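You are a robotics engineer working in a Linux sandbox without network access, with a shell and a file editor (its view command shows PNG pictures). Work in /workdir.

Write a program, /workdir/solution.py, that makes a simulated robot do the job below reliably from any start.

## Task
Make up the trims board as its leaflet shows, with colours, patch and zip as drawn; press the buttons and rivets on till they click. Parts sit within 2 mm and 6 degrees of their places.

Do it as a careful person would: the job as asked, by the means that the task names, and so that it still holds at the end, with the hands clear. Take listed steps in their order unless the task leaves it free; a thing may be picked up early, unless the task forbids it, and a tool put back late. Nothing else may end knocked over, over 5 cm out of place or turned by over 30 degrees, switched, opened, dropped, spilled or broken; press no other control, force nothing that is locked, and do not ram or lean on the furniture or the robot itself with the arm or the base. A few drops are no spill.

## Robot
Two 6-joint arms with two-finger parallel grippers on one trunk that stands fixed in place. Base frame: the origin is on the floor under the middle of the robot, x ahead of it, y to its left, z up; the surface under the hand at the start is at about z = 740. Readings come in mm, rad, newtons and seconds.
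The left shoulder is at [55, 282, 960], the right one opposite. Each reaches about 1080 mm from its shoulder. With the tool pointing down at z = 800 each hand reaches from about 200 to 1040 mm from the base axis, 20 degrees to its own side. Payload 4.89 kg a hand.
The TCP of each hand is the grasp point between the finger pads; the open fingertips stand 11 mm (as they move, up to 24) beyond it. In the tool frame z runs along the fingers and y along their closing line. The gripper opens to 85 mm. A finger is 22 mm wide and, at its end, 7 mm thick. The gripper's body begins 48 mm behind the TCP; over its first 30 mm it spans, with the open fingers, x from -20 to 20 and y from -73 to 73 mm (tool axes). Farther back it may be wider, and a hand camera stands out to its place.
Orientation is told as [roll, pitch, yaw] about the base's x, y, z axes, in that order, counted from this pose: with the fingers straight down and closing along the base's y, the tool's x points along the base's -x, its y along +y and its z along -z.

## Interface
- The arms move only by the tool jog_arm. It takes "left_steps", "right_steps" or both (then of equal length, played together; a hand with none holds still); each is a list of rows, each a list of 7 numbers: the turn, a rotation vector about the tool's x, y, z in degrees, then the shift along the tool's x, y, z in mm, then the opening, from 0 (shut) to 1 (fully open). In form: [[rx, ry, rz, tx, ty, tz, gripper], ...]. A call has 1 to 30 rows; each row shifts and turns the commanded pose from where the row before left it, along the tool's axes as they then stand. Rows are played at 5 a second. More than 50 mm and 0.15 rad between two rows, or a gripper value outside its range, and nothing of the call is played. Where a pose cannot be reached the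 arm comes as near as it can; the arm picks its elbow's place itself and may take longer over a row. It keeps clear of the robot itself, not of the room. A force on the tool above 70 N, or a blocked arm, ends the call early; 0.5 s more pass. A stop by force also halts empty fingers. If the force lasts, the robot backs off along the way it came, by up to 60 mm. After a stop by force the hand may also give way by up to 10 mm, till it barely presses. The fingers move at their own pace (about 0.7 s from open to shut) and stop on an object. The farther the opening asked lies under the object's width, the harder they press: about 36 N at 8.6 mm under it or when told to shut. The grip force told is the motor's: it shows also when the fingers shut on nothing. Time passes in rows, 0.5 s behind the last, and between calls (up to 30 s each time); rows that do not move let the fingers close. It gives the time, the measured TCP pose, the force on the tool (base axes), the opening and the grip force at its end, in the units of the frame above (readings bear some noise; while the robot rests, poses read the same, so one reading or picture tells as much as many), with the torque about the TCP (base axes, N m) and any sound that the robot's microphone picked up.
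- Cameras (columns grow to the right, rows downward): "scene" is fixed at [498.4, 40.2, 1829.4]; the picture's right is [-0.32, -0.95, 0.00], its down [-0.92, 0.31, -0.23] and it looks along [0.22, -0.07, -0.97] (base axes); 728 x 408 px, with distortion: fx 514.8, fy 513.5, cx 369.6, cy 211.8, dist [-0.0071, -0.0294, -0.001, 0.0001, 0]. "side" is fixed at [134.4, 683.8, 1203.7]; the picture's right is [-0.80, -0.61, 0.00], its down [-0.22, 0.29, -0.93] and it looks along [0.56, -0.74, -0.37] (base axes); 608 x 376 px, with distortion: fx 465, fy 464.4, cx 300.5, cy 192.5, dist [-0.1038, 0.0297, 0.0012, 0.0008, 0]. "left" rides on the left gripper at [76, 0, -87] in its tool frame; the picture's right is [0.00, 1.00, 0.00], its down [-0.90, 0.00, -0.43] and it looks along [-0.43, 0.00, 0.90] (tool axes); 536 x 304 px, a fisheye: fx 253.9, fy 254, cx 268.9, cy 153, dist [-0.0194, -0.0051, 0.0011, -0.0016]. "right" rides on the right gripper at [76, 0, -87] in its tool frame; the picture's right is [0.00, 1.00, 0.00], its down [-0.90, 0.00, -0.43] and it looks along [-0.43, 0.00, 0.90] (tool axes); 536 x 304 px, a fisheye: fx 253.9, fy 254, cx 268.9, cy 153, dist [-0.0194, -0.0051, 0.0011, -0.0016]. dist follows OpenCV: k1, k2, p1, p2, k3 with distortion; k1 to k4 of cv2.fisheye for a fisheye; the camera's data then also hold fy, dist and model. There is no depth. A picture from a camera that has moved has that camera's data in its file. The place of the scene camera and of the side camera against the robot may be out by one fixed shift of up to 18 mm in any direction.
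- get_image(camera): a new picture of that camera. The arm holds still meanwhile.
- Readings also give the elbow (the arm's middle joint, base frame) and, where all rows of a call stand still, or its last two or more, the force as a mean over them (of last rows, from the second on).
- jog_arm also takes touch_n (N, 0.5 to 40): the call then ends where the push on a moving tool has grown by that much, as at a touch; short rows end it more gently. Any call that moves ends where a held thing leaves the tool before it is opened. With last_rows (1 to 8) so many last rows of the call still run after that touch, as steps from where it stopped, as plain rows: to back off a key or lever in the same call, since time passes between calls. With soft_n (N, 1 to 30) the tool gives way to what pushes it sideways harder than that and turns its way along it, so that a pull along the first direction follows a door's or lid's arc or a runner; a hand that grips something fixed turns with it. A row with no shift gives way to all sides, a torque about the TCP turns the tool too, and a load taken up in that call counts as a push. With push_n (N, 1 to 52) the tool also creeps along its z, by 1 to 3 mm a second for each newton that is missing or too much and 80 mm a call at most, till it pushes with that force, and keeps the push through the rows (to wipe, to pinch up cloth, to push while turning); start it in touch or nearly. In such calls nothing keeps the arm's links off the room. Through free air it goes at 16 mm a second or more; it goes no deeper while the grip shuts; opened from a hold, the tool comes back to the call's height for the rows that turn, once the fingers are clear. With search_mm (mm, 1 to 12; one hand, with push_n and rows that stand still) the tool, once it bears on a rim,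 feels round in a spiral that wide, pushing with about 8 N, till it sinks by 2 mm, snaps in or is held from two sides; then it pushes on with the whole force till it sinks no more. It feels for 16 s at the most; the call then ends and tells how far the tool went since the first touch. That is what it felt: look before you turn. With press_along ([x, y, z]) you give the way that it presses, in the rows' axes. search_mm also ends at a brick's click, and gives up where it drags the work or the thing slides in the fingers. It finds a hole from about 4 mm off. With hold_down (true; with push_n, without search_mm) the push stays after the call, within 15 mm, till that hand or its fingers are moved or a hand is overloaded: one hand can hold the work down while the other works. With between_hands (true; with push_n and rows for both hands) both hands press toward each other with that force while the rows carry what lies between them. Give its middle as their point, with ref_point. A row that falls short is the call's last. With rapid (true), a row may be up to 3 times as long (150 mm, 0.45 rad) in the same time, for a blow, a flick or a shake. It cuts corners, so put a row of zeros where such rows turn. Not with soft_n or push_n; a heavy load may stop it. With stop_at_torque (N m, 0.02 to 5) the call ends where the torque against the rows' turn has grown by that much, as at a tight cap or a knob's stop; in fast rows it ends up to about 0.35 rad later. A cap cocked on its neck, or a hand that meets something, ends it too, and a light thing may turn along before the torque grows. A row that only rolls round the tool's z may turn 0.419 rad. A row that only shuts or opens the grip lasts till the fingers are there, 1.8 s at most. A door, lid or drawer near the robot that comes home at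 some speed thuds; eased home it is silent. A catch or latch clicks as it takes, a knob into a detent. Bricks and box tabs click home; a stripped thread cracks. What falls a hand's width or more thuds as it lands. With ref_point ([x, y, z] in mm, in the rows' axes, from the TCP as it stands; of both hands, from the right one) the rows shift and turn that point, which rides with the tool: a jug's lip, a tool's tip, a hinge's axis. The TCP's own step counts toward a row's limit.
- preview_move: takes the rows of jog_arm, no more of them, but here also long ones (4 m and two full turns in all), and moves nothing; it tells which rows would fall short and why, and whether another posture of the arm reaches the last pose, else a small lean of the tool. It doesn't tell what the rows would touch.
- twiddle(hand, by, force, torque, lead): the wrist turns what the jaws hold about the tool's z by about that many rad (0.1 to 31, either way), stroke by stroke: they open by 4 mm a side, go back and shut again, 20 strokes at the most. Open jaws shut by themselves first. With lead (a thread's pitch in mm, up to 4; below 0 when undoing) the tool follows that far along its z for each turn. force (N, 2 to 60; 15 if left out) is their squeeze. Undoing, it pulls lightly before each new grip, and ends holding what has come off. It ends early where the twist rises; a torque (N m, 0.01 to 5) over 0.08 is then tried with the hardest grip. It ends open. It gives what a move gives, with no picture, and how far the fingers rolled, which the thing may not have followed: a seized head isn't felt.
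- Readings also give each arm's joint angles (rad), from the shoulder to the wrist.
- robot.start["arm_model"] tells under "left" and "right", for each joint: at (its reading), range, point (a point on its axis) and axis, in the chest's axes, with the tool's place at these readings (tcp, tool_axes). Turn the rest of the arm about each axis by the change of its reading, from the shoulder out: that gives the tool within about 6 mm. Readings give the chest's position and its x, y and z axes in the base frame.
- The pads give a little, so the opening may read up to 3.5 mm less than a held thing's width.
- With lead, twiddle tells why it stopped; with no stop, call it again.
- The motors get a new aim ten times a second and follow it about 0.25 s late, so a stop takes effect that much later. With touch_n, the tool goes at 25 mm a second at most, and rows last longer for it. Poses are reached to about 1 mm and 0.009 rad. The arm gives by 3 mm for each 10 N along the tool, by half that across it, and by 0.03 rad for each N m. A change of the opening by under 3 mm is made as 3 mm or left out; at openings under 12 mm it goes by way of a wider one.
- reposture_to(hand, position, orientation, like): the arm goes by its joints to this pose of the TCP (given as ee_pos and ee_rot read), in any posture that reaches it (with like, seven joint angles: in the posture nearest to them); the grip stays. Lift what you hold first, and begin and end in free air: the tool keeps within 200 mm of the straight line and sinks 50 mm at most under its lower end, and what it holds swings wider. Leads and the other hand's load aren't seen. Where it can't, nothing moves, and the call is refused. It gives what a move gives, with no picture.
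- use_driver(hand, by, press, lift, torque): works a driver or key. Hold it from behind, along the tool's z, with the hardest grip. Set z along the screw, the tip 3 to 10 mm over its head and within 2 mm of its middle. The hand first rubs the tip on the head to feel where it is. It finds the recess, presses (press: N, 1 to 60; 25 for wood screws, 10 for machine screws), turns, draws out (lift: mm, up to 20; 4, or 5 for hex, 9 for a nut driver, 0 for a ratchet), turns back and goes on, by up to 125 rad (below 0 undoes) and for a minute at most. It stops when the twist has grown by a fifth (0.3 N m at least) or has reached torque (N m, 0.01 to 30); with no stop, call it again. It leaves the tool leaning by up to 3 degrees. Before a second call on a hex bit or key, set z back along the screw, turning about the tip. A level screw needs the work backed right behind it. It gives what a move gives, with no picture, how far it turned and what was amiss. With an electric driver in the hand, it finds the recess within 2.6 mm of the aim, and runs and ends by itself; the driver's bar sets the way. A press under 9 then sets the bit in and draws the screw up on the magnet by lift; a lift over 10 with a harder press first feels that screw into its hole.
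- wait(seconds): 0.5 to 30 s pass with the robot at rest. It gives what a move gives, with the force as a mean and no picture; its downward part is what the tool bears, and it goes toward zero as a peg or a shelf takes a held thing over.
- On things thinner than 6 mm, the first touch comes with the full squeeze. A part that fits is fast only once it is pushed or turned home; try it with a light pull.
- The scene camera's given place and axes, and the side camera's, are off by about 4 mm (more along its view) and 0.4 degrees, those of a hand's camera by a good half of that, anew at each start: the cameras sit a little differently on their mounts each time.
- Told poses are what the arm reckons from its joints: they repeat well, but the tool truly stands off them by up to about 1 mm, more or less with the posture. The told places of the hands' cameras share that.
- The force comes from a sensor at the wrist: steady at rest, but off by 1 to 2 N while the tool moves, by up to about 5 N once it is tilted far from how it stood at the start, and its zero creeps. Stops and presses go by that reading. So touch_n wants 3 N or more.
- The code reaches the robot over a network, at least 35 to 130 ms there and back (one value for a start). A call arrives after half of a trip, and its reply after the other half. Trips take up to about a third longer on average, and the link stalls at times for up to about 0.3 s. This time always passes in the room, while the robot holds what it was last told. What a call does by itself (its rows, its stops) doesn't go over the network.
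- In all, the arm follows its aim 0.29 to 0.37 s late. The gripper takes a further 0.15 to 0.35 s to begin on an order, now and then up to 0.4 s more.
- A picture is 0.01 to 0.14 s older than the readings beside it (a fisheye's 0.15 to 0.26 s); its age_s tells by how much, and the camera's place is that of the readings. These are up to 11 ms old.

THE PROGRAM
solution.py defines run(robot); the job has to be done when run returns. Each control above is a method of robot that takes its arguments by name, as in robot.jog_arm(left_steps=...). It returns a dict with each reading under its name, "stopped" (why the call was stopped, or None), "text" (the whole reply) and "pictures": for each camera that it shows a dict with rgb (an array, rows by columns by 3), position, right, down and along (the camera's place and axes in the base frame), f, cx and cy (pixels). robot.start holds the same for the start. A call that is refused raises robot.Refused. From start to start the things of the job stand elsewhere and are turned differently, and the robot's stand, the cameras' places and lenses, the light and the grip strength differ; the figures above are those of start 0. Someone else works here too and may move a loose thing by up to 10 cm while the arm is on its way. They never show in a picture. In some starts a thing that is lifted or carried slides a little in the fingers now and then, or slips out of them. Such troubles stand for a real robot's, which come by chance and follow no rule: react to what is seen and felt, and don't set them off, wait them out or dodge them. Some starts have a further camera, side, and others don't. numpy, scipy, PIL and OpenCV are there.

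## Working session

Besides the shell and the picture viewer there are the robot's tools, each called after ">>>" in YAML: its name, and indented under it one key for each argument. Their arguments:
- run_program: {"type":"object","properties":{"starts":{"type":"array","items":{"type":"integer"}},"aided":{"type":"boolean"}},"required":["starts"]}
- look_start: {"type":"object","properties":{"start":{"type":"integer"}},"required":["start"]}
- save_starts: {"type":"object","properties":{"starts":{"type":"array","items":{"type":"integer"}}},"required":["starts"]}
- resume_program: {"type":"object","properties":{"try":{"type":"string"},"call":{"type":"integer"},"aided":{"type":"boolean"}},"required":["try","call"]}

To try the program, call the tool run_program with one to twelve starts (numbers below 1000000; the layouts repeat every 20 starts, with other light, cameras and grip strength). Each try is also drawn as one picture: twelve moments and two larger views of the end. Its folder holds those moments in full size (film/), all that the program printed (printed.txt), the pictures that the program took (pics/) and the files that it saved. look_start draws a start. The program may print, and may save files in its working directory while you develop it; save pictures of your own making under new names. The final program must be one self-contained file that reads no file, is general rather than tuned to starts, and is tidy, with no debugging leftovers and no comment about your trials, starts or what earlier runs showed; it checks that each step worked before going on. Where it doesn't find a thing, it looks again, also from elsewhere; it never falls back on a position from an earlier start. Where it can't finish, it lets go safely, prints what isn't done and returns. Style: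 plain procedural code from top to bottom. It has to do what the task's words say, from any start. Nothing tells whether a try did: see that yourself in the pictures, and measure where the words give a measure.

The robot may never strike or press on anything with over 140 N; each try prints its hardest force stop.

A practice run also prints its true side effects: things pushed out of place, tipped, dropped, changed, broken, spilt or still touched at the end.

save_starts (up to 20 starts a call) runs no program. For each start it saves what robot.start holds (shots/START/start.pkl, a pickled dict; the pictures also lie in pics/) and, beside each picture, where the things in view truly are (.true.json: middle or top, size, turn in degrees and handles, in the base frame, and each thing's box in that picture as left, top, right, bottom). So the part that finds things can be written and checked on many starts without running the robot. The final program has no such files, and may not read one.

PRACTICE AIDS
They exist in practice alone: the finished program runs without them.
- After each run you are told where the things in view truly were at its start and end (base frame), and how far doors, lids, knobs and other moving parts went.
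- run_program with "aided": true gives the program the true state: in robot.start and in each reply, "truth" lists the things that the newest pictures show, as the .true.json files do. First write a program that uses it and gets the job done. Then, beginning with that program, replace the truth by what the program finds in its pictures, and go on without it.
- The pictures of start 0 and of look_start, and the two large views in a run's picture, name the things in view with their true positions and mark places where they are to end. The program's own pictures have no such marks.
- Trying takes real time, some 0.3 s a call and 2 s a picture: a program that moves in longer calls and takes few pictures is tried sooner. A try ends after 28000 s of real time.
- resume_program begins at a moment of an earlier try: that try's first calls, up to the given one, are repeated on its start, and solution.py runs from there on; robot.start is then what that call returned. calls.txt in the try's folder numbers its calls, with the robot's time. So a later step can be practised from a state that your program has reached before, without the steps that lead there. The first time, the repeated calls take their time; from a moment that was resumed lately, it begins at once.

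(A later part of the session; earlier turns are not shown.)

View /workdir/v/a.png

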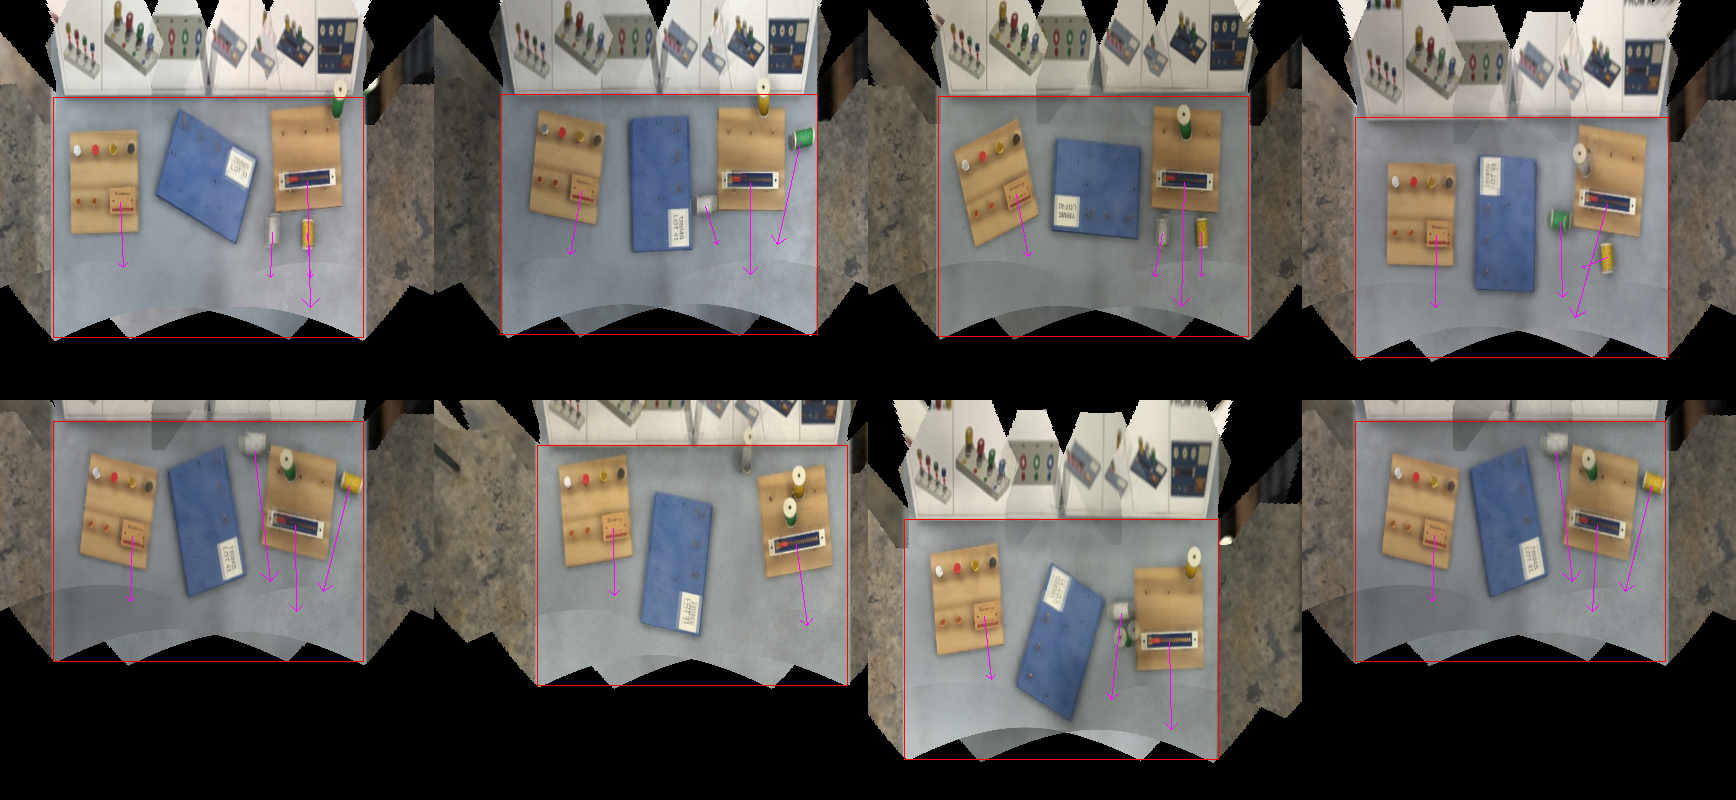

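```bash
cd /workdir && wc -l src/*.py && cat src/a_head.py
```

```text
  175 src/a_head.py
  469 src/b_vision.py
  325 src/c_motion.py
  460 src/d_task.py
 1429 total
"""Make up the trims board: zip, patch, rivets, buttons, spools, in the leaflet's order.

Lengths are in mm, angles in degrees, forces in N. A pose is a 4 x 4 matrix in the base frame.
"""
import itertools
import re

import cv2
import numpy as np
from numpy.linalg import inv, norm
from scipy.ndimage import map_coordinates
from scipy.spatial.transform import Rotation
from scipy.special import erf

# ---------------------------------------------------------------- the things of the job

TABLE = 740.0
TRAY = TABLE + 8        # top of the two wooden boards that the parts come on
BOARD = TABLE + 14      # top of the trims board

# The leaflet, step by step: kind, colour, and the middle of the part in the board's frame.
# That frame lies in the middle of the board's top, with the label toward +x, +y.
LEAFLET = {
    'zip': ('zip', 'cream', (-40, -2, 1.5)),
    'patch': ('patch', 'tan', (87, -45, 1.5)),
    'first rivet': ('rivet', 'copper', (61, -45, 6.5)),
    'second rivet': ('rivet', 'copper', (113, -45, 6.5)),
    'gold button': ('button', 'yellow', (-105, -58, 5.25)),
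    'silver button': ('button', 'silver', (-63, -58, 5.25)),
    'black button': ('button', 'black', (-21, -58, 5.25)),
    'red button': ('button', 'red', (21, -58, 5.25)),
    'yellow spool': ('spool', 'yellow', (-98, 57, 27.5)),
    'white spool': ('spool', 'white', (-40, 57, 27.5)),
    'green spool': ('spool', 'green', (18, 57, 27.5)),
}
KIND = {'board': 'board', **{name: step[0] for name, step in LEAFLET.items()}}
COLOUR = {'board': 'blue', **{name: step[1] for name, step in LEAFLET.items()}}
HALF = {'zip': (80, 16, 1.5), 'patch': (36, 25, 1.5), 'rivet': (7, 7, 3.5),
        'button': (10, 10, 5.25), 'spool': (16, 16, 27.5)}
HOLDER = {'zip': TRAY + 9, 'patch': TRAY + 9, 'rivet': TRAY + 8, 'button': TRAY + 8, 'spool': TRAY}
# How a round part can lie when it has tumbled: its tilt, and the height of its middle.
TUMBLED = {'spool': ((90, 15.3),), 'button': ((180, 5.25), (49, 6.9)), 'rivet': ((180, 3.5), (61, 5.7))}
CARDS = ('zip', 'patch')
HEAD = {'rivet': (0.7, 1.7), 'button': (0.8, 2.7)}      # the head's rim, counted down from its top
# How far above its place a part meets its pin, and how far above it the fingers let it go.
ENTRY = {'zip': (9, 2), 'patch': (6.3, 2), 'rivet': (3.3, 1), 'button': (5.3, 1.2), 'spool': (27, 0)}

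# What stands up from the board: x, y, radius, height.
PINS = ([(x, 57, 2.7, 27) for x in (-98, -40, 18)] + [(x, -2, 2, 9) for x in (-112, 32)]
        + [(x, -58, 1.1, 5.3) for x in (-105, -63, -21, 21)] + [(x, -45, 1.1, 6.3) for x in (61, 113)])

# The two wooden boards, each in the frame of the card that comes on it: its middle, its rails
# (x, half length) and its posts (x, y).
TRAYS = {'zip': ((0, 45), ((-50, 20), (50, 20)), ((-65, 95), (0, 95), (65, 95))),
         'patch': ((-50, 40), ((-15, 17), (15, 17)), ((-80, 0), (-125, 0), (25, 95), (-25, 95), (-75, 95), (-125, 95)))}

# Colours as ranges of log(red / green), log(blue / green) and log brightness, all counted
# from the table's colour, and how softly the ranges end.
TONES = {
    'table': ((-0.02, -0.02, -0.7), (0.02, 0.02, 0.6), 0.03),
    'wood': ((0.16, -0.42, -0.8), (0.28, -0.26, 0.6), 0.06),
    'blue': ((-0.35, 0.18, -1.6), (-0.06, 0.60, 0.4), 0.08),
    'cream': ((0.03, -0.20, -0.4), (0.11, -0.09, 1.5), 0.05),
    'white': ((0.03, -0.16, -0.5), (0.09, -0.05, 1.5), 0.03),
    'silver': ((0.01, -0.12, -0.4), (0.08, -0.01, 1.5), 0.07),
    'black': ((-0.04, -0.12, -3.0), (0.12, 0.04, -0.6), 0.08),
    'tan': ((0.27, -0.50, -0.8), (0.36, -0.41, 0.6), 0.05),
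    'copper': ((0.45, -0.75, -1.5), (0.90, -0.38, 0.8), 0.10),
    'red': ((0.50, -0.25, -1.5), (1.60, 0.10, 0.8), 0.14),
    'yellow': ((0.05, -1.80, -1.5), (0.38, -0.68, 1.0), 0.12),
    'green': ((-1.20, -0.80, -1.8), (-0.30, -0.25, 0.6), 0.14),
}
GROUND = ('table', 'wood', 'blue', 'tan')

# ---------------------------------------------------------------- the robot

SIDE = {'left': 1, 'right': -1}
FULL_GAP = 85.0
CLEAR = TABLE + 85      # hand and load travel above this, over everything on the table
# Rounds of looks over the table: the height, and for each hand its stops (back from the leaflets, aside).
SURVEYS = ((260, ((290, 110), (200, 320))),
           (220, ((170, 130), (300, 350))),
           (190, ((380, 200), (250, 30), (130, 230), (200, 400))))
AWKWARD = 45            # a grasp that costs more than this is not tried
DOWN = np.diag([-1.0, 1.0, -1.0, 1.0])      # the tool with its fingers straight down

hands = {}          # for each hand: commanded pose and opening, readings, camera corrections
places = {}         # where each thing was seen last
fitted = set()      # the parts that are done
snapped = set()     # the buttons and rivets that have clicked
perched = set()     # those that were felt to stand too high on their tacks
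room = {}           # the robot, the table's area, the trays, what was heard, the grasps that failed


class Trouble(Exception):
    """A step did not work out."""


class HemmedIn(Trouble):
    """A part lies where the fingers can't get round it."""


# ---------------------------------------------------------------- geometry

def pose_at(position=(0, 0, 0), turn=(0, 0, 0)):
    pose = np.eye(4)
    pose[:3, :3] = Rotation.from_rotvec(turn, degrees=True).as_matrix()
    pose[:3, 3] = position
    return pose


def nudged(pose, shift=(0, 0, 0), turn=(0, 0, 0)):
    """The pose shifted, and turned about its own origin, along the base axes."""
    result = pose_at(turn=turn) @ pose
    result[:3, 3] = pose[:3, 3] + shift
    return result


def at_height(pose, z):
    return nudged(pose, (0, 0, z - pose[2, 3]))


def turn_between(first, second):
    return Rotation.from_matrix(second[:3, :3] @ first[:3, :3].T).as_rotvec(degrees=True)


def transform(pose, points):
    return np.asarray(points) @ pose[:3, :3].T + pose[:3, 3]


def grid(xs, ys, zs):
    return np.stack(np.meshgrid(xs, ys, zs, indexing='ij'), -1).reshape(-1, 3).astype(float)


def circle(radius, z, count=12):
    """Points round a circle, and their outward normals."""
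    angle = np.arange(count) * 2 * np.pi / count
    normals = np.c_[np.cos(angle), np.sin(angle), 0 * angle]
    return normals * radius + (0, 0, z), normals


def rectangle(x0, x1, y0, y1, z, count=10):
    """Points round a rectangle, and their outward normals."""
    along = np.linspace(0.1, 0.9, count) if count < 20 else np.linspace(0, 1, count)
    xs, ys = x0 + (x1 - x0) * along, y0 + (y1 - y0) * along
    points = np.r_[grid(x0, ys, z), grid(x1, ys, z), grid(xs, y0, z), grid(xs, y1, z)]
    return points, np.repeat([(-1.0, 0, 0), (1, 0, 0), (0, -1, 0), (0, 1, 0)], count, axis=0)


def corners_of(name, pose):
    return transform(pose, grid(*np.outer(HALF[KIND[name]], (-1, 1))))


def is_tumbled(pose):
    return pose[2, 2] < 0.8


def is_askew(pose):
    return pose[2, 2] < 0.998


def has_heading(name, pose):
    """Whether it matters how the thing is turned about the vertical."""
    return KIND[name] not in TUMBLED or abs(pose[2, 2]) < 0.8


def over_board(pose):
    return bool((abs(transform(inv(places['board']), pose[:3, 3])[:2]) < (130, 90)).all())


def fingertip(gap):
    """How far the fingertips stand beyond the TCP at this opening."""
    return np.interp(gap, (0, 13, 21, 34, 47, 59, 72, 85), (23.6, 24, 24, 22.8, 21.2, 19.1, 15.7, 10.6))
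```

```bash
cd /workdir && cat src/d_task.py
```

```text
# ---------------------------------------------------------------- looking round

def get_ready(robot):
    for store in (hands, places, fitted, snapped, perched, room):
        store.clear()
    room.update(robot=robot, trays=[], heard=[], failed=[], rounds=itertools.cycle(SURVEYS))
    for hand in SIDE:
        shoulder = np.add(robot.start['chest position'], robot.start['arm_model'][hand]['point'][0])
        hands[hand] = dict(shoulder=shoulder, mount=np.eye(4), cast=table_colour(robot.start['pictures'][hand]),
                           opening=1.0, load=None, parked=True)
    note_readings(robot.start)
    for state in hands.values():
        state.update(aim=state['pose'], zero=state['force'])


def find_table_and_board():
    views = [prepare(hand, room['robot'].start['pictures'][hand]) for hand in SIDE]
    for x, y in ((720, 250), (560, 200), (780, 300)):
        for hand in SIDE:
            hover(hand, tool_pose((x, y * SIDE[hand], TABLE + 305)))
            hands[hand]['parked'] = False
            views.append(look(hand))
        room['area'] = table_area(views)
        board = None if room['area'] is None else find(views, 'board', *room['area'])
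        if board is not None:
            note_place('board', board)
            return
    raise Trouble('the trims board is nowhere to be seen')


def note_place(name, pose):
    """Keep a thing's pose in mind; what is on the board goes with the board."""
    places[name] = pose
    places.update({part: destination(part) for part in fitted})


def calibrate(hand):
    """Find how the camera truly sits on this hand, from three looks at the bare board."""
    for attempt in range(3):
        views = []
        for yaw, height, back in ((-90, 110, 10), (0, 145, 30), (90, 110, 10)):
            above = tool_pose(places['board'][:3, 3] + (0, 0, height + 15 * attempt), yaw)
            travel(hand, above @ pose_at((back, 0, 0)), FULL_GAP)
            views.append(look(hand))
        board, share, mount = measure(views, 'board', places['board'], (8, 8, 0, 0, 0, 3), (10, 5, 3, 2),
                                      (3, 3, 3, 0.4, 0.4, 0.4))
        if share > 0.85:
            hands[hand]['mount'] = mount
            note_place('board', board)
            return
        survey(['board'])
    raise Trouble(f'the {hand} camera does not show the board clearly')


def survey(names):
    """Look over the whole table for these things; for those that don't show, again from elsewhere."""
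    (_, right), (foot, left) = room['area']
    for name in set(names) - {'board'}:
        places.pop(name, None)
    names = sorted(names, key=lambda name: (name != 'board', COLOUR[name] == 'silver', COLOUR[name] == 'white'))
    for height, stops in itertools.islice(room['rounds'], len(SURVEYS)):
        views = []
        for hand in sorted(SIDE, key=lambda hand: hands[hand]['parked']):
            for back, aside in stops:
                views.append(look_from(hand, (foot - back, (left + right) / 2 + aside * SIDE[hand], TABLE + height)))
        room['views'] = views
        for name in list(names):
            pose = find(views, name, *room['area'])
            if pose is not None:
                note_place(name, pose)
                names.remove(name)
        if not names:
            return


def look_from(hand, position):
    travel(hand, tool_pose(position), None if hands[hand]['load'] else FULL_GAP)
    return without_load(hand, look(hand))


def close_views(pose):
    """Three close looks at one spot, from different sides."""
    x, y = pose[:2, 3]
    return [look_from(nearer_hand(pose), (min(x + ahead, room['area'][1, 0] - 10), y + aside, CLEAR + 25))
            for ahead, aside in ((25, -75), (25, 75), (-25, 0))]


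def without_load(hand, view):
    if not hands[hand]['load']:
        return view
    name, hold = hands[hand]['load']
    return masked(view, [corners_of(name, view['tool'] @ hold)])


def without_spools(views):
    spools = [corners_of(name, pose) for name, pose in places.items() if KIND[name] == 'spool']
    return [masked(view, spools) for view in views]


def find_nearby(views, name):
    """Bring a loose part's pose up to date. Tells how far that is from where it was thought to be."""
    middle = places[name][:3, 3]
    pose = find(views, name, np.maximum(middle[:2] - 120, room['area'][0]), np.minimum(middle[:2] + 120, room['area'][1]))
    if pose is None:
        raise Trouble(f'the {name} is not where it was')
    note_place(name, pose)
    return norm(pose[:2, 3] - middle[:2])


def measure_board(views):
    """Bring the board's pose up to date from close views. Tells whether it was still there."""
    board, share, _ = measure(without_spools(views), 'board', places['board'], (1.5, 1.5, 0.1, 0, 0, 0.5))
    if share > 0.7:
        note_place('board', at_height(board, BOARD))
    return share > 0.7


def measure_load(hand, view):
    """Bring the pose of the part in the fingers up to date; it may have slid between the pads."""
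    name, hold = hands[hand]['load']
    kind, views = KIND[name], [dict(view, camera=inv(view['tool']) @ view['camera'])]
    if kind in HEAD:
        tight, loose, slips = (0.1, 0, 0, 0, 0, 0), (1, 0, 0, 0, 0, 0), grid(range(-8, 9, 2), 0, 0)
    else:
        tight, loose = (0.5, 0.2, 0.1, 0.1, 0.5 if kind in CARDS else 0.1, 0.3), (2, 0.2, 1, 0.1, 2, 0.3)
        slips = grid(range(-9, 10, 3), (0, 4, 8), range(-12, 13, 6))
    hold, share, _ = measure(views, name, hold, tight, (2.5, 2.5))
    if share < 0.8:
        starts = [nudged(hold, (x, 0, z), (0, pitch, 0)) for x, z, pitch in slips]
        slid, better, _ = max((measure(views, name, start, loose, (4, 2.5)) for start in starts), key=lambda fit: fit[1])
        if better > max(share + 0.2, 0.75) and (kind not in HEAD or norm(slid - hold) > 1):
            hold = slid
        share = max(share, better)
    if share < 0.4:
        raise Trouble(f'the {name} is not straight in the fingers')
    hands[hand]['load'] = name, hold


def is_seated(views, name):
    """Whether the views show the part at its place; before its click it may stand a little higher."""
    kind = KIND[name]
    place = nudged(destination(name), (0, 0, 1.2 * (kind in HEAD and name not in snapped)))
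    views = views if kind == 'spool' else without_spools(views)
    slack = (2, 2, 0.5, 0.3, 3, 3) if kind in CARDS else (2, 2, 0, 0, 0, 0)
    pose, share, _ = measure(views, name, place, slack, (3, 2))
    score = match(views, marks(name, place), place[None])[0]
    near = norm(pose[:3, 3] - place[:3, 3]) < 2 and norm(turn_between(pose, place)) < 2
    return near and share > 0.6 and score > 0.1 or kind in HEAD and score > 0.6


def check_place(hand, name):
    views = [look(hand)]
    if not measure_board(views) or not is_seated(views, name):
        raise Trouble(f'the {name} does not show in its place')


def look_at_place(name):
    """Close views of a part's place, with the board found anew if it has been moved."""
    for _ in range(3):
        views = close_views(destination(name))
        if measure_board(views):
            return views
        survey(['board'])
    raise Trouble('the board does not show clearly')


# ---------------------------------------------------------------- the steps

def side_view(name):
    """A look at a part from beside and above where the hand is to take it."""
    hand, _, tool = plan_grasp(name)
    inward = tool[:2, 1] * np.sign(tool[:3, 1] @ (hands[hand]['shoulder'] - tool[:3, 3]))
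    travel(hand, nudged(tool, (*50 * inward, 90 if KIND[name] == 'spool' else 75)), open_gap(name))
    return look(hand)


def hover_over(name):
    hand, hold, tool = plan_grasp(name)
    travel(hand, nudged(tool, (0, 0, 40 if KIND[name] == 'spool' else 25)), open_gap(name))
    return hand, hold, tool


def approach(name, in_doubt):
    """Bring a hand over a part, measuring it on the way: (hand, hold, the tool's pose to grip)."""
    for _ in range(4):
        views = close_views(places[name]) if in_doubt or oddness(name, places[name]) else [side_view(name)]
        if find_nearby(views, name) > 25:
            continue
        seen = places[name]
        views.append(look(hover_over(name)[0]))
        if find_nearby(views[-1:], name) < 15:
            note_place(name, seen)
            find_nearby(views, name)
            return hover_over(name)
    raise Trouble(f'the {name} does not keep still')


def check_grip(hand):
    name, _ = hands[hand]['load']
    width = 2 * HALF[KIND[name]][1]
    if hands[hand]['gap'] < hands[hand]['opening'] * FULL_GAP + 2:
        hands[hand]['load'] = None
    if abs(hands[hand]['gap'] - width + 0.5) > 2.5:
        raise Trouble(f'the {name} is not rightly in the fingers')


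def pick(name, in_doubt):
    """Take a part off whatever it rests on. Gives the hand, and whether the part lay askew."""
    hand, hold, tool = approach(name, in_doubt)
    state, kind, width = hands[hand], KIND[name], 2 * HALF[KIND[name]][1]
    room['failed'].append(tool)
    deeper = 5 if kind in CARDS and oddness(name, places[name]) else 0
    if move(hand, nudged(tool, (0, 0, -deeper)), step=3, touch=4) or push(hand)[2] > 1.5:
        short = state['pose'][2, 3] - tool[2, 3]
        move(hand, at_height(state['aim'], state['pose'][2, 3] + fingertip(width) - fingertip(open_gap(name)) - 0.2))
        if short > (6 if kind == 'spool' else 3):
            raise Trouble(f'something is in the way at the {name}')
    set_gap(hand, 0 if kind in HEAD else width - 5)
    if abs(state['gap'] - width + 0.5) > 2.5:
        set_gap(hand, open_gap(name))
        hover(hand, nudged(state['aim'], (0, 0, 25)), step=10)
        raise Trouble(f'the fingers missed the {name}')
    room['failed'].pop()
    sunk = transform(inv(state['pose']), tool[:3, 3]) * (1, 0, 1)
    state['load'] = name, nudged(hold, sunk)
    askew = is_askew(places.pop(name)) or sunk[2] < -2
    hover(hand, nudged(state['aim'], (0, 0, 16)), step=4)
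    check_grip(hand)
    return hand, askew


def release(hand):
    name, hold = hands[hand]['load']
    hands[hand]['load'] = None
    note_place(name, hands[hand]['pose'] @ hold)
    set_gap(hand, open_gap(name))


def free_spots(name):
    """Spots where the table showed bare all round at the last survey, each as (cost, spot)."""
    (front, right), (foot, left) = room['area']
    reach = max(HALF[KIND[name]]) + 25
    area = np.concatenate([circle(radius, 0, int(radius))[0] for radius in np.arange(reach, 0, -10)])
    spots = grid(np.arange(front + 40, foot - 100, 20), np.arange(right + 120, left - 120, 20), TABLE)
    bare = match(room['views'], [('table', 1, area)], np.array([pose_at(spot) for spot in spots]))
    return [(100 * (1 - score), spot) for score, spot in zip(bare, spots) if not over_board(pose_at(spot))]


def plan_setting_down(hand):
    """The tool's pose with its load on the bare table near by, upright as far as the hand can lean."""
    state = hands[hand]
    name, hold = state['load']
    lean = np.degrees(np.arctan2(hold[0, 2], -hold[2, 2]))
    lean = min((lean + 90) % 180 - 90, 72) if KIND[name] == 'spool' else np.clip(lean, -36, 65)
    leaning, points = inv(pose_at(hold[:3, 3], (0, -lean, 0)) @ DOWN), obstacles(name)
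    spots = [(cost + norm(spot[:2] - state['pose'][:2, 3]) / 25, spot) for cost, spot in free_spots(name)]
    best = np.inf, None
    for cost, spot in sorted(spots, key=lambda option: option[0]):
        cost += max(0, max(HALF[KIND[name]]) + 30 - norm(points[:, :2] - spot[:2], axis=1).min())
        if cost < best[0]:
            heading = arm_posture(hand, pose_at(spot, (0, 0, 90 * SIDE[hand])) @ leaning)[0]
            yaw = heading + 80 * SIDE[hand] if lean > 40 else attitude(hand, state['aim'])[2]
            tool = pose_at(spot, (0, 0, np.clip(yaw, heading - 140, heading + 140))) @ leaning
            lowest = np.r_[hand_corners(tool, state['gap']), corners_of(name, tool @ hold)][:, 2].min()
            tool = nudged(tool, (0, 0, TABLE - lowest))
            best = min(best, (cost + awkwardness(hand, tool, 60, points, 20), tool), key=lambda option: option[0])
    if best[1] is None:
        raise Trouble(f'there is no room to set the {name} down')
    return best[1]


def set_down(hand):
    name, _ = hands[hand]['load']
    tool = plan_setting_down(hand)
    travel(hand, nudged(tool, (0, 0, 15)))
    move(hand, nudged(tool, (0, 0, -10)), step=1, touch=4)
    release(hand)
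    move(hand, nudged(hands[hand]['aim'], (0, 0, 20)) @ pose_at((0, 0, -35)), step=10)
    (across, _, _, x), (along, _, _, y) = places[name][:2]
    note_place(name, pose_at((x, y, TABLE + HALF[KIND[name]][2]), (0, 0, np.degrees(np.arctan2(along, across)))))


def slide_free(name):
    """Draw a part into the open with the shut fingertips resting lightly on it."""
    pose, shift = places[name], plan_slide(name)
    hand = nearer_hand(pose)
    height = HALF[KIND[name]][0 if abs(pose[2, 2]) < 0.3 else 2]
    tool = plan_press(hand, name, pose[:3, 3] + (0, 0, height))
    travel(hand, nudged(tool, (0, 0, 20)), gap=0)
    move(hand, nudged(tool, (0, 0, -8)), step=2, touch=4)
    move(hand, nudged(hands[hand]['aim'], (0, 0, -1.5)))
    move(hand, within_reach(hand, nudged(hands[hand]['aim'], shift)), step=5, touch=12)
    hover(hand, nudged(hands[hand]['aim'], (0, 0, 25)), step=8)
    note_place(name, nudged(pose, (hands[hand]['pose'][:3, 3] - tool[:3, 3]) * (1, 1, 0)))


def fetch(name, in_doubt):
    """Take a part in a hand, after setting it straight on the table if it lay askew. Gives the hand."""
    for _ in range(6):
        try:
            hand, askew = pick(name, in_doubt)
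        except HemmedIn:
            if not in_doubt:
                raise
            slide_free(name)
            continue
        if not askew:
            return hand
        set_down(hand)
    raise Trouble(f'the {name} cannot be taken straight')


def line_up(hand, name):
    """Bring the held part over its place, measuring both: the tool's pose with the part seated."""
    def seat():
        return destination(name) @ turn @ inv(hands[hand]['load'][1])

    for _ in range(3):
        cost, turn = plan_placing(hand, name, hands[hand]['load'][1], obstacles(name))
        if cost == np.inf:
            raise Trouble(f'the {name} cannot be put on the way it is held')
        for height in (75, ENTRY[KIND[name]][0] + 12):
            travel(hand, nudged(seat(), (0, 0, height)))
            check_grip(hand)
            view = look(hand)
            if height < 75 or KIND[name] not in HEAD:
                measure_load(hand, view)
            if not measure_board([without_load(hand, view)]):
                break
        else:
            return seat()
        survey(['board'])
    raise Trouble('the board does not show clearly')


def thread_on(hand, name, seat):
    """Lower the held part over its pins, trying a little to each side if need be. Tells whether it went on."""
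    kind, state = KIND[name], hands[hand]
    entry, stop = ENTRY[kind]
    stop = max(stop, BOARD + 0.5 - hand_corners(seat, state['gap'])[:, 2].min())
    hover(hand, nudged(seat, (0, 0, entry + 7)), step=4)
    for x, y in ((0, 0), (1.3, 0), (-1.3, 0), (2.6, 0), (-2.6, 0), (0, 1.3), (0, -1.3)):
        tried = nudged(seat, (seat[:3, :2] @ (x, y)) * (1, 1, 0))
        hover(hand, nudged(tried, (0, 0, entry + 3)), step=2)
        if kind in HEAD:
            move(hand, nudged(tried, (0, 0, stop - 3)), step=1, rest=1)
            if state['pose'][2, 3] - seat[2, 3] < stop + 1.3:
                return True
        else:
            move(hand, nudged(tried, (0, 0, entry - 2.5)), step=1, rest=1)
            if push(hand)[2] < 2.5:
                move(hand, nudged(tried, (0, 0, stop - (kind == 'spool'))), step=2, touch=6)
                return state['pose'][2, 3] - seat[2, 3] < stop + 3
        move(hand, nudged(tried, (0, 0, entry + 4)), step=3)
    return False


def put_on(hand, name):
    room['heard'].clear()
    snapped.discard(name)
    perched.discard(name)
    for _ in range(2):
        if thread_on(hand, name, line_up(hand, name)):
            release(hand)
            hover(hand, nudged(hands[hand]['aim'], (0, 0, 35)), step=10)
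            listen_for(name)
            check_place(hand, name)
            return
    raise Trouble(f'the {name} does not go on')


def listen_for(name):
    """Tells whether the part has clicked, and not sprung off since."""
    if room['heard']:
        (snapped.discard if room['heard'][-1] == 'pop' else snapped.add)(name)
        room['heard'].clear()
    return name in snapped


def press_home(hand, name):
    """Press a button or a rivet down with the shut fingertips until it clicks."""
    tool = plan_press(hand, name, transform(destination(name), (0, 0, HALF[KIND[name]][2] + 1)))
    travel(hand, nudged(tool, (0, 0, 30)), gap=0)
    if move(hand, nudged(tool, (0, 0, 3)), step=4, touch=5):
        move(hand, nudged(tool, (0, 0, 30)), step=8)
        perched.add(name)
        raise Trouble(f'the {name} stands too high')
    hover(hand, hands[hand]['aim'])
    offset = np.array([0, 0, 1.0])
    while not listen_for(name) and push(hand)[2] < 52 and offset[2] > -40:
        offset += np.r_[0.15 * push(hand)[:2], -4]
        move(hand, nudged(tool, offset), step=1.5)
    move(hand, nudged(tool, (0, 0, 30)), step=8)
    hover(hand, hands[hand]['aim'], gap=50)
    if not listen_for(name):
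        raise Trouble(f'the {name} did not click')
    check_place(hand, name)


def empty_hands():
    for hand in SIDE:
        if hands[hand]['load']:
            set_down(hand)


def fit(name, in_doubt=False):
    """Get one part onto its place. After a mishap, look where everything is and go on from there."""
    for _ in range(8):
        try:
            empty_hands()
            hand = nearer_hand(destination(name))
            if not in_doubt or name in perched or not is_seated(look_at_place(name), name):
                if in_doubt or name not in places:
                    survey([part for part in LEAFLET if part not in fitted])
                    if name not in places:
                        raise Trouble(f'the {name} is nowhere to be seen')
                hand = fetch(name, in_doubt)
                put_on(hand, name)
            if KIND[name] in HEAD and not listen_for(name):
                press_home(hand, name)
            fitted.add(name)
            note_place(name, destination(name))
            return
        except Trouble as trouble:
            print(f'Looking again: {trouble}.')
            in_doubt = True
    raise Trouble(f'the {name} could not be put on')


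def check_all():
    """Look the finished board over, and see to whatever does not show in its place."""
    views = look_at_place('zip')
    for name in [name for name in LEAFLET if not is_seated(views, name)]:
        if not is_seated(look_at_place(name), name):
            fitted.discard(name)
            if KIND[name] in ('zip', 'spool'):
                fit(name, in_doubt=True)


def run(robot):
    get_ready(robot)
    try:
        find_table_and_board()
        for hand in ('right', 'left'):
            calibrate(hand)
        survey(LEAFLET)
        room['trays'] = [tray_points(card, places[card]) for card in CARDS
                         if card in places and not oddness(card, places[card])]
        for name in LEAFLET:
            fit(name)
        check_all()
    except Trouble as trouble:
        print(f'Stopped: {trouble}.')
    for tidy in (empty_hands, lambda: park('left'), lambda: park('right')):
        try:
            tidy()
        except Trouble as trouble:
            print(f'While drawing back: {trouble}.')
    missing = [name for name in LEAFLET if name not in fitted]
    print('Not done: ' + ', '.join(missing) if missing else 'The trims board is made up.')
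```

```bash
cd /workdir && cat src/c_motion.py
```

```text
# ---------------------------------------------------------------- moving the arms

def note_readings(reply):
    for hand, state in hands.items():
        turn = Rotation.from_euler('xyz', reply[hand + '_ee_rot']).as_rotvec(degrees=True)
        state['pose'] = pose_at(reply[hand + '_ee_pos'], turn) @ DOWN
        state['gap'] = reply[hand + '_finger_gap']
        state['force'] = np.array(reply[hand + '_wrist_force'], float)


def arm_posture(hand, pose):
    """The arm's heading for a pose of the tool, and how much of its reach is left there."""
    wrist = pose[:3, 3] - 242 * pose[:3, 2] - hands[hand]['shoulder']
    radius = max(norm(wrist[:2]), 135)
    heading = np.arctan2(wrist[1], wrist[0]) + SIDE[hand] * np.arcsin(134 / radius)
    lean = np.arctan2(pose[:2, 2] @ (np.cos(heading), np.sin(heading)), -pose[2, 2])
    span = np.hypot(np.sqrt(radius ** 2 - 134 ** 2) - 100 * np.cos(lean), wrist[2] - 100 * np.sin(lean))
    return np.degrees(heading), 806 - span


def attitude(hand, pose):
    """The tool's tilt about x and y and its yaw, the last as the wrist can turn to it."""
    axis = np.cross((0, 0, -1), pose[:3, 2])
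    tilt = axis / (norm(axis) + 1e-12) * np.degrees(np.arctan2(norm(axis), -pose[2, 2]))
    level = pose_at(turn=-tilt) @ pose @ DOWN
    heading = arm_posture(hand, pose)[0]
    yaw = (np.degrees(np.arctan2(level[1, 0], level[0, 0])) - heading + 180) % 360 - 180 + heading
    return np.array([tilt[0], tilt[1], yaw])


def tool_pose(position, yaw=0, tilt=(0, 0)):
    return pose_at(position, (*tilt, 0)) @ pose_at(turn=(0, 0, yaw)) @ DOWN


def within_reach(hand, pose):
    """The pose, drawn toward the shoulder as far as the arm needs."""
    while arm_posture(hand, pose)[1] < 0:
        inward = (hands[hand]['shoulder'] - pose[:3, 3]) * (1, 1, 0)
        pose = nudged(pose, 2 * inward / norm(inward))
    return pose


def play(hand, rows, **options):
    try:
        reply = room['robot'].jog_arm(**{hand + '_steps': np.array(rows, float).tolist()}, **options)
    except room['robot'].Refused as refusal:
        raise Trouble(f'a move of the {hand} arm was refused: {refusal}') from refusal
    note_readings(reply)
    for line in reply['text'].splitlines():
        if line.startswith('heard'):
            room['heard'] += re.findall('snap|click|pop', line)
    if 'left the tool' in reply['text']:
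        hands[hand].update(aim=hands[hand]['pose'], load=None)
        raise Trouble(f'the {hand} hand lost its part')
    return reply


def move(hand, goal, gap=None, step=40, rest=0, touch=None):
    """Go straight to the goal by rows of step mm, then rest. Tells whether a touch ended it."""
    state = hands[hand]
    start = state['aim']
    state['opening'] = state['opening'] if gap is None else gap / FULL_GAP
    ends = [np.r_[pose[:3, 3], attitude(hand, pose)] for pose in (start, goal)]
    way = ends[1] - ends[0]
    count = int(max(norm(way[:3]) / step, (norm(way[3:5]) + abs(way[5])) / 8)) + 1
    path = [start] + [tool_pose(at[:3], at[5], at[3:5]) for at in np.linspace(*ends, count + 1)[1:]] + [goal] * rest
    steps = [inv(before) @ after for before, after in zip(path, path[1:])]
    rows = [[*turn_between(np.eye(4), each), *each[:3, 3], state['opening']] for each in steps]
    for first in range(0, len(rows), 30):
        reply = play(hand, rows[first:first + 30], **({'touch_n': touch} if touch else {}))
        if reply['stopped'] and touch:
            state['aim'] = nudged(goal, state['pose'][:3, 3] - goal[:3, 3])
            return True
        if reply['stopped'] or 'out of reach' in reply['text']:
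            state['aim'] = state['pose']
            raise Trouble(f"the {hand} arm did not get there: {reply['stopped'] or 'out of reach'}")
    state['aim'] = goal
    return False


def hover(hand, goal, gap=None, step=40):
    """Go to a pose in free air, come to rest, and square the aim and the force with the readings."""
    move(hand, goal, gap, step, rest=3)
    state = hands[hand]
    shift, turn = state['pose'][:3, 3] - goal[:3, 3], turn_between(goal, state['pose'])
    share = 0.5 if norm(shift) < 1.5 and norm(turn) < 1 else 1.0
    state['aim'] = nudged(goal, share * shift, share * turn)
    state['zero'] = state['force']


def push(hand):
    """The force on the tool since it last hovered."""
    return hands[hand]['force'] - hands[hand]['zero']


def set_gap(hand, gap):
    move(hand, hands[hand]['aim'], gap, rest=1)


def hand_boxes(gap):
    """The hand as boxes in the tool frame, (low, high), for its +y half."""
    pad, tip = gap / 2, fingertip(gap)
    return np.array([((-11, pad, tip - 18), (11, pad + 9, tip)),
                     ((-11, pad, tip - 40), (11, pad + 14, tip - 18)),
                     ((-20, pad, -48), (20, pad + 15, tip - 39)),
                     ((-14, pad, -48), (14, pad + 32, tip - 42)),
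                     ((-20, 0, -78), (20, pad + 15, -48)),
                     ((-14, 0, -62), (14, min(pad + 38, 73), -48)),
                     ((-14, 0, -78), (14, min(pad + 45, 73), -62)),
                     ((-14, 0, -100), (14, 73, -78)),
                     ((-56, 0, -125), (100, 18, -82)),
                     ((-42, 0, -300), (42, 42, -78))])


def hand_corners(pose, gap):
    corners = np.concatenate([grid(*box.T) for box in hand_boxes(gap)])
    return transform(pose, np.r_[corners, corners * (1, -1, 1)])


def raised(hand, pose):
    """The pose lifted until the hand and its load are clear of everything on the table."""
    points = hand_corners(pose, 20)
    if hands[hand]['load']:
        name, hold = hands[hand]['load']
        points = np.r_[points, corners_of(name, pose @ hold)]
    return within_reach(hand, nudged(pose, (0, 0, max(0, CLEAR - points[:, 2].min()))))


def travel(hand, goal, gap=None):
    """Go up, across and gently down to the goal, with the other arm out of the way, and hover there."""
    for other in SIDE:
        if other != hand:
            park(other)
    state = hands[hand]
    state['parked'] = False
    goal = within_reach(hand, goal)
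    over = raised(hand, goal)
    if norm(goal[:2, 3] - state['aim'][:2, 3]) > 5 or norm(turn_between(state['aim'], goal)) > 3:
        for waypoint, opening in ((raised(hand, state['aim']), None), (over, gap)):
            if not np.allclose(waypoint, state['aim']) and not np.allclose(waypoint, goal):
                move(hand, waypoint, opening)
    if goal[2, 3] < min(over[2, 3], state['aim'][2, 3]) - 15 and move(hand, goal, gap, step=5, touch=8):
        move(hand, nudged(state['aim'], (0, 0, 20)), step=5)
        raise Trouble(f'something is in the way of the {hand} hand')
    hover(hand, goal, gap)


def park(hand):
    if not hands[hand]['parked']:
        move(hand, raised(hand, hands[hand]['aim']))
        move(hand, tool_pose((470, 480 * SIDE[hand], TABLE + 280)))
        hands[hand]['parked'] = True


def look(hand):
    return prepare(hand, room['robot'].get_image(camera=hand)['pictures'][hand])


def nearer_hand(pose):
    return 'left' if pose[1, 3] > 0 else 'right'


# ---------------------------------------------------------------- choosing grasps

def destination(name):
    return places['board'] @ pose_at(LEAFLET[name][2])


def tray_points(card, pose):
    """Points on the rim, the rails and the posts of the wooden board that a card lies on at this pose."""
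    (x, y), rails, posts = TRAYS[card]
    points = [rectangle(x - half, x + half, y - half, y + half, -3, 24)[0] for half in (100, 94)]
    points += [grid((x - 2.5, x + 2.5), np.linspace(-half, half, 9), (4, 9)) for x, half in rails]
    points += [circle(3, z, 4)[0] + (x, y, 0) for x, y in posts for z in (5, 11)]
    return transform(at_height(pose, TRAY), np.concatenate(points))


def obstacles(but):
    """Points on the trays, on the board's rim and pins, and on all parts but one."""
    pins = [grid(x, y, np.arange(height, 0, -6)) for x, y, _, height in PINS]
    points = [transform(places['board'], each) for each in (rectangle(-130, 130, -90, 90, -5, 32)[0], *pins)]
    for name, pose in places.items():
        if name not in (but, 'board'):
            x, y, z = HALF[KIND[name]]
            rings = [circle(x, level, 16) if x == y else rectangle(-x, x, -y, y, level, 12)
                     for level in np.linspace(z, -z, 2 + int(z / 5))]
            points += [transform(pose, ring[0]) for ring in rings]
    return np.concatenate(points + room['trays'])


def awkwardness(hand, tool, gap, points, wanted=9):
    """The cost of having the tool there; infinite if the arm can't, or something is in the way."""
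    heading, spare = arm_posture(hand, nudged(tool, (0, 0, 40)))
    if spare < 0:
        return np.inf
    yaw = attitude(hand, tool)[2]
    corners = hand_corners(tool, gap)
    on_board = transform(inv(places['board']), corners)
    if (abs(yaw - heading) > 163 or (corners[:, 0] - 0.48 * (corners[:, 2] - TABLE)).max() > room['area'][1, 0] - 6
            or ((abs(on_board[:, :2]) < (133, 93)).all(1) & (on_board[:, 2] < -2)).any()):
        return np.inf
    local = transform(inv(tool), points[norm(points - tool[:3, 3], axis=1) < 180])
    local[:, 1] = abs(local[:, 1])
    boxes = hand_boxes(gap)
    beyond = np.maximum(boxes[:, 0] - local[:, None], local[:, None] - boxes[:, 1])
    clearance = (norm(np.maximum(beyond, 0), axis=2) + np.minimum(beyond.max(2), 0)).min(initial=wanted)
    return np.inf if clearance < -1.5 else wanted - clearance + 10 * max(0, 2 - clearance) + abs(yaw) / 90


def holds(name, pose):
    """The ways to hold a part, each as (cost, the part's pose in the tool frame), cheapest first.

    The hand may lean about its closing line; a positive lean lifts the camera's side. The pads
    meet the part so far off their middle and so deep behind the fingertips.
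    """
    kind, tilt = KIND[name], np.degrees(np.arccos(np.clip(pose[2, 2], -1, 1)))
    height, depth = {'rivet': (2, 3), 'button': (3, 3.5), 'spool': (20, 14)}.get(kind, (0, 3))
    below, turned = pose_at((0, 0, -height)), pose_at(turn=(0, 0, 180))
    alongs = {'zip': (0, 16, -16, 31, -31), 'patch': (0, 14, -14, 24, -24)}.get(kind, (0,))
    if not is_askew(pose):
        options = [(abs(along) / 12 + abs(lean) / 6 + min(lean, 0) ** 2 / 60 + 2 * less, lean, -8 * np.sin(np.radians(lean)),
                    depth - less, pose_at((along, 0, -height), (0, 0, turn)))
                   for lean in range(-32, 33, 8) for along in alongs for less in (0, 2)
                   for turn in ((0, 180) if kind in CARDS else (0,))]
    elif kind in CARDS:
        pitch, roll = np.degrees(np.arcsin(pose[2, :2]))
        options = [(abs(along) / 12 + abs(lean) / 3 + 2 * less - 2 * kept, lean, 0,
                    HALF[kind][1] * abs(kept * pose[2, 1]) + 2 - less,
                    pose_at(turn=(0, 0, turn)) @ pose_at(turn=(kept * roll, -pitch, 0)) @ pose_at((along, 0, 0)))
                   for lean in (0, 16, -16) for along in alongs for less in (0, 2) for turn in (0, 180)
                   for kept in (1, 0.5, 0)]
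    elif kind == 'spool':
        options = [(abs(lean + 25) / 5 + (7 - depth) / 2 + abs(roll) / 5, lean, 3, depth,
                    pose_at((12, 0, 0), (roll, 0, 0)) @ pose_at(turn=(0, -90, 0)) @ pose_at(turn=(end, 0, 0)))
                   for lean in (-25, -18) for end in (0, 180)
                   for depth, roll in ((7, 0), (4, 0), (2, 0), (4, 15), (4, -15))]
    elif tilt < 120:
        options = [(abs(lean + tilt / 2) / 6, way * lean, 0, 2.5, pose_at(turn=(0, -way * tilt, 0)) @ part)
                   for lean in (-28, -16, -4) for way, part in ((1, below), (-1, below @ turned))]
    else:
        options = [(cost, lean, -9.5 * np.sign(lean), 1.5, pose_at(turn=(0, 180, 0)) @ below)
                   for cost, lean in ((0, -35), (2, -25), (4, 55), (15, 0))]
    tip = fingertip(2 * HALF[kind][1])
    return [(cost, pose_at((off, 0, tip - depth), (0, -lean, 0)) @ DOWN @ part)
            for cost, lean, off, depth, part in sorted(options, key=lambda option: option[0])]


def open_gap(name):
    return 2 * HALF[KIND[name]][1] + (12 if KIND[name] in HEAD else 9)


def best_spin(hand, name, pose, hold, points, watch=None):
    """The handiest way to have a held part at a pose, turned about its own axis: (cost, turn)."""
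    options = []
    for spin in (0,) if has_heading(name, pose) else range(0, 360, 10):
        turn = pose_at(turn=(0, 0, spin))
        tool = pose @ turn @ inv(hold)
        aside = 0 if watch is None else norm(transform(tool, (60, 0, -30))[:2] - watch[:2, 3]) / 30
        failures = sum(np.exp(-(norm(tool[:3, 3] - failed[:3, 3]) / 15) ** 2) * (tool[:3, 1] @ failed[:3, 1]) ** 4
                       for failed in room['failed'])
        options.append((awkwardness(hand, tool, open_gap(name), points) + aside + 10 * failures, turn))
    return min(options, key=lambda option: option[0])


def plan_placing(hand, name, hold, points):
    return best_spin(hand, name, nudged(destination(name), (0, 0, 5)), hold, points, places['board'])


def best_grasp(name, pose):
    """The handiest way to take a part at this pose: (cost, hand, hold, the tool's pose)."""
    points, best = obstacles(name), (np.inf, None, None, None)
    nearest = norm(pose[:3, 3] - hands[nearer_hand(pose)]['shoulder'])
    for hand in sorted(SIDE, key=lambda hand: hand != nearer_hand(pose)):
        for cost, hold in holds(name, pose):
            cost += (norm(pose[:3, 3] - hands[hand]['shoulder']) - nearest) / 40
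            if cost < best[0]:
                picking, turn = best_spin(hand, name, pose, hold, points)
                cost += picking
                if cost < best[0] and not is_askew(pose):
                    cost += plan_placing(hand, name, hold, points)[0]
                if cost < best[0]:
                    best = cost, hand, hold, pose @ turn @ inv(hold)
    return best


def plan_grasp(name):
    cost, *grasp = best_grasp(name, places[name])
    if cost > AWKWARD:
        raise HemmedIn(f'no hand can take the {name} where it is')
    return grasp


def plan_press(hand, name, top):
    """The tool's pose with its shut fingertips on this point of a part."""
    points, options = obstacles(name), []
    for lean, spin in itertools.product(range(-32, 33, 8), range(0, 360, 10)):
        tip = pose_at((-10 * np.sign(lean), 0, fingertip(0)), (0, -lean, 0)) @ DOWN
        tool = pose_at(top, (0, 0, spin)) @ inv(tip)
        effort = abs(lean) + norm(attitude(hand, tool) - attitude(hand, hands[hand]['aim'])) / 30
        options.append((effort + awkwardness(hand, tool, 0, points, 3), tool))
    cost, tool = min(options, key=lambda option: option[0])
    if cost == np.inf:
        raise Trouble(f'there is no room to press the {name}')
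    return tool


def plan_slide(name):
    """The shortest free slide that brings a hemmed-in part to where it is easy to take."""
    pose, points = places[name], obstacles(name)
    points = points[points[:, 2] > corners_of(name, pose)[:, 2].min() + 2] * (1, 1, 0) + (0, 0, pose[2, 3])

    def overlap(shift):
        return (HALF[KIND[name]] - abs(transform(inv(pose), points - shift))).min(1).max()

    allowed, best = max(overlap(0), 2) + 0.5, (np.inf, None)
    for distance, way in itertools.product((20, 45, 80, 130, 190), circle(1, 0, 36)[0]):
        end = nudged(pose, distance * way)
        inside = (room['area'][0] + 40 < end[:2, 3]).all() and (end[:2, 3] < room['area'][1] - 40).all()
        if best[0] > 12 and inside and all(overlap(part * way) < allowed for part in range(5, distance + 1, 5)):
            best = min(best, (best_grasp(name, end)[0], distance * way), key=lambda option: option[0])
    if best[1] is None:
        raise Trouble(f'the {name} cannot be slid free')
    return best[1]
```

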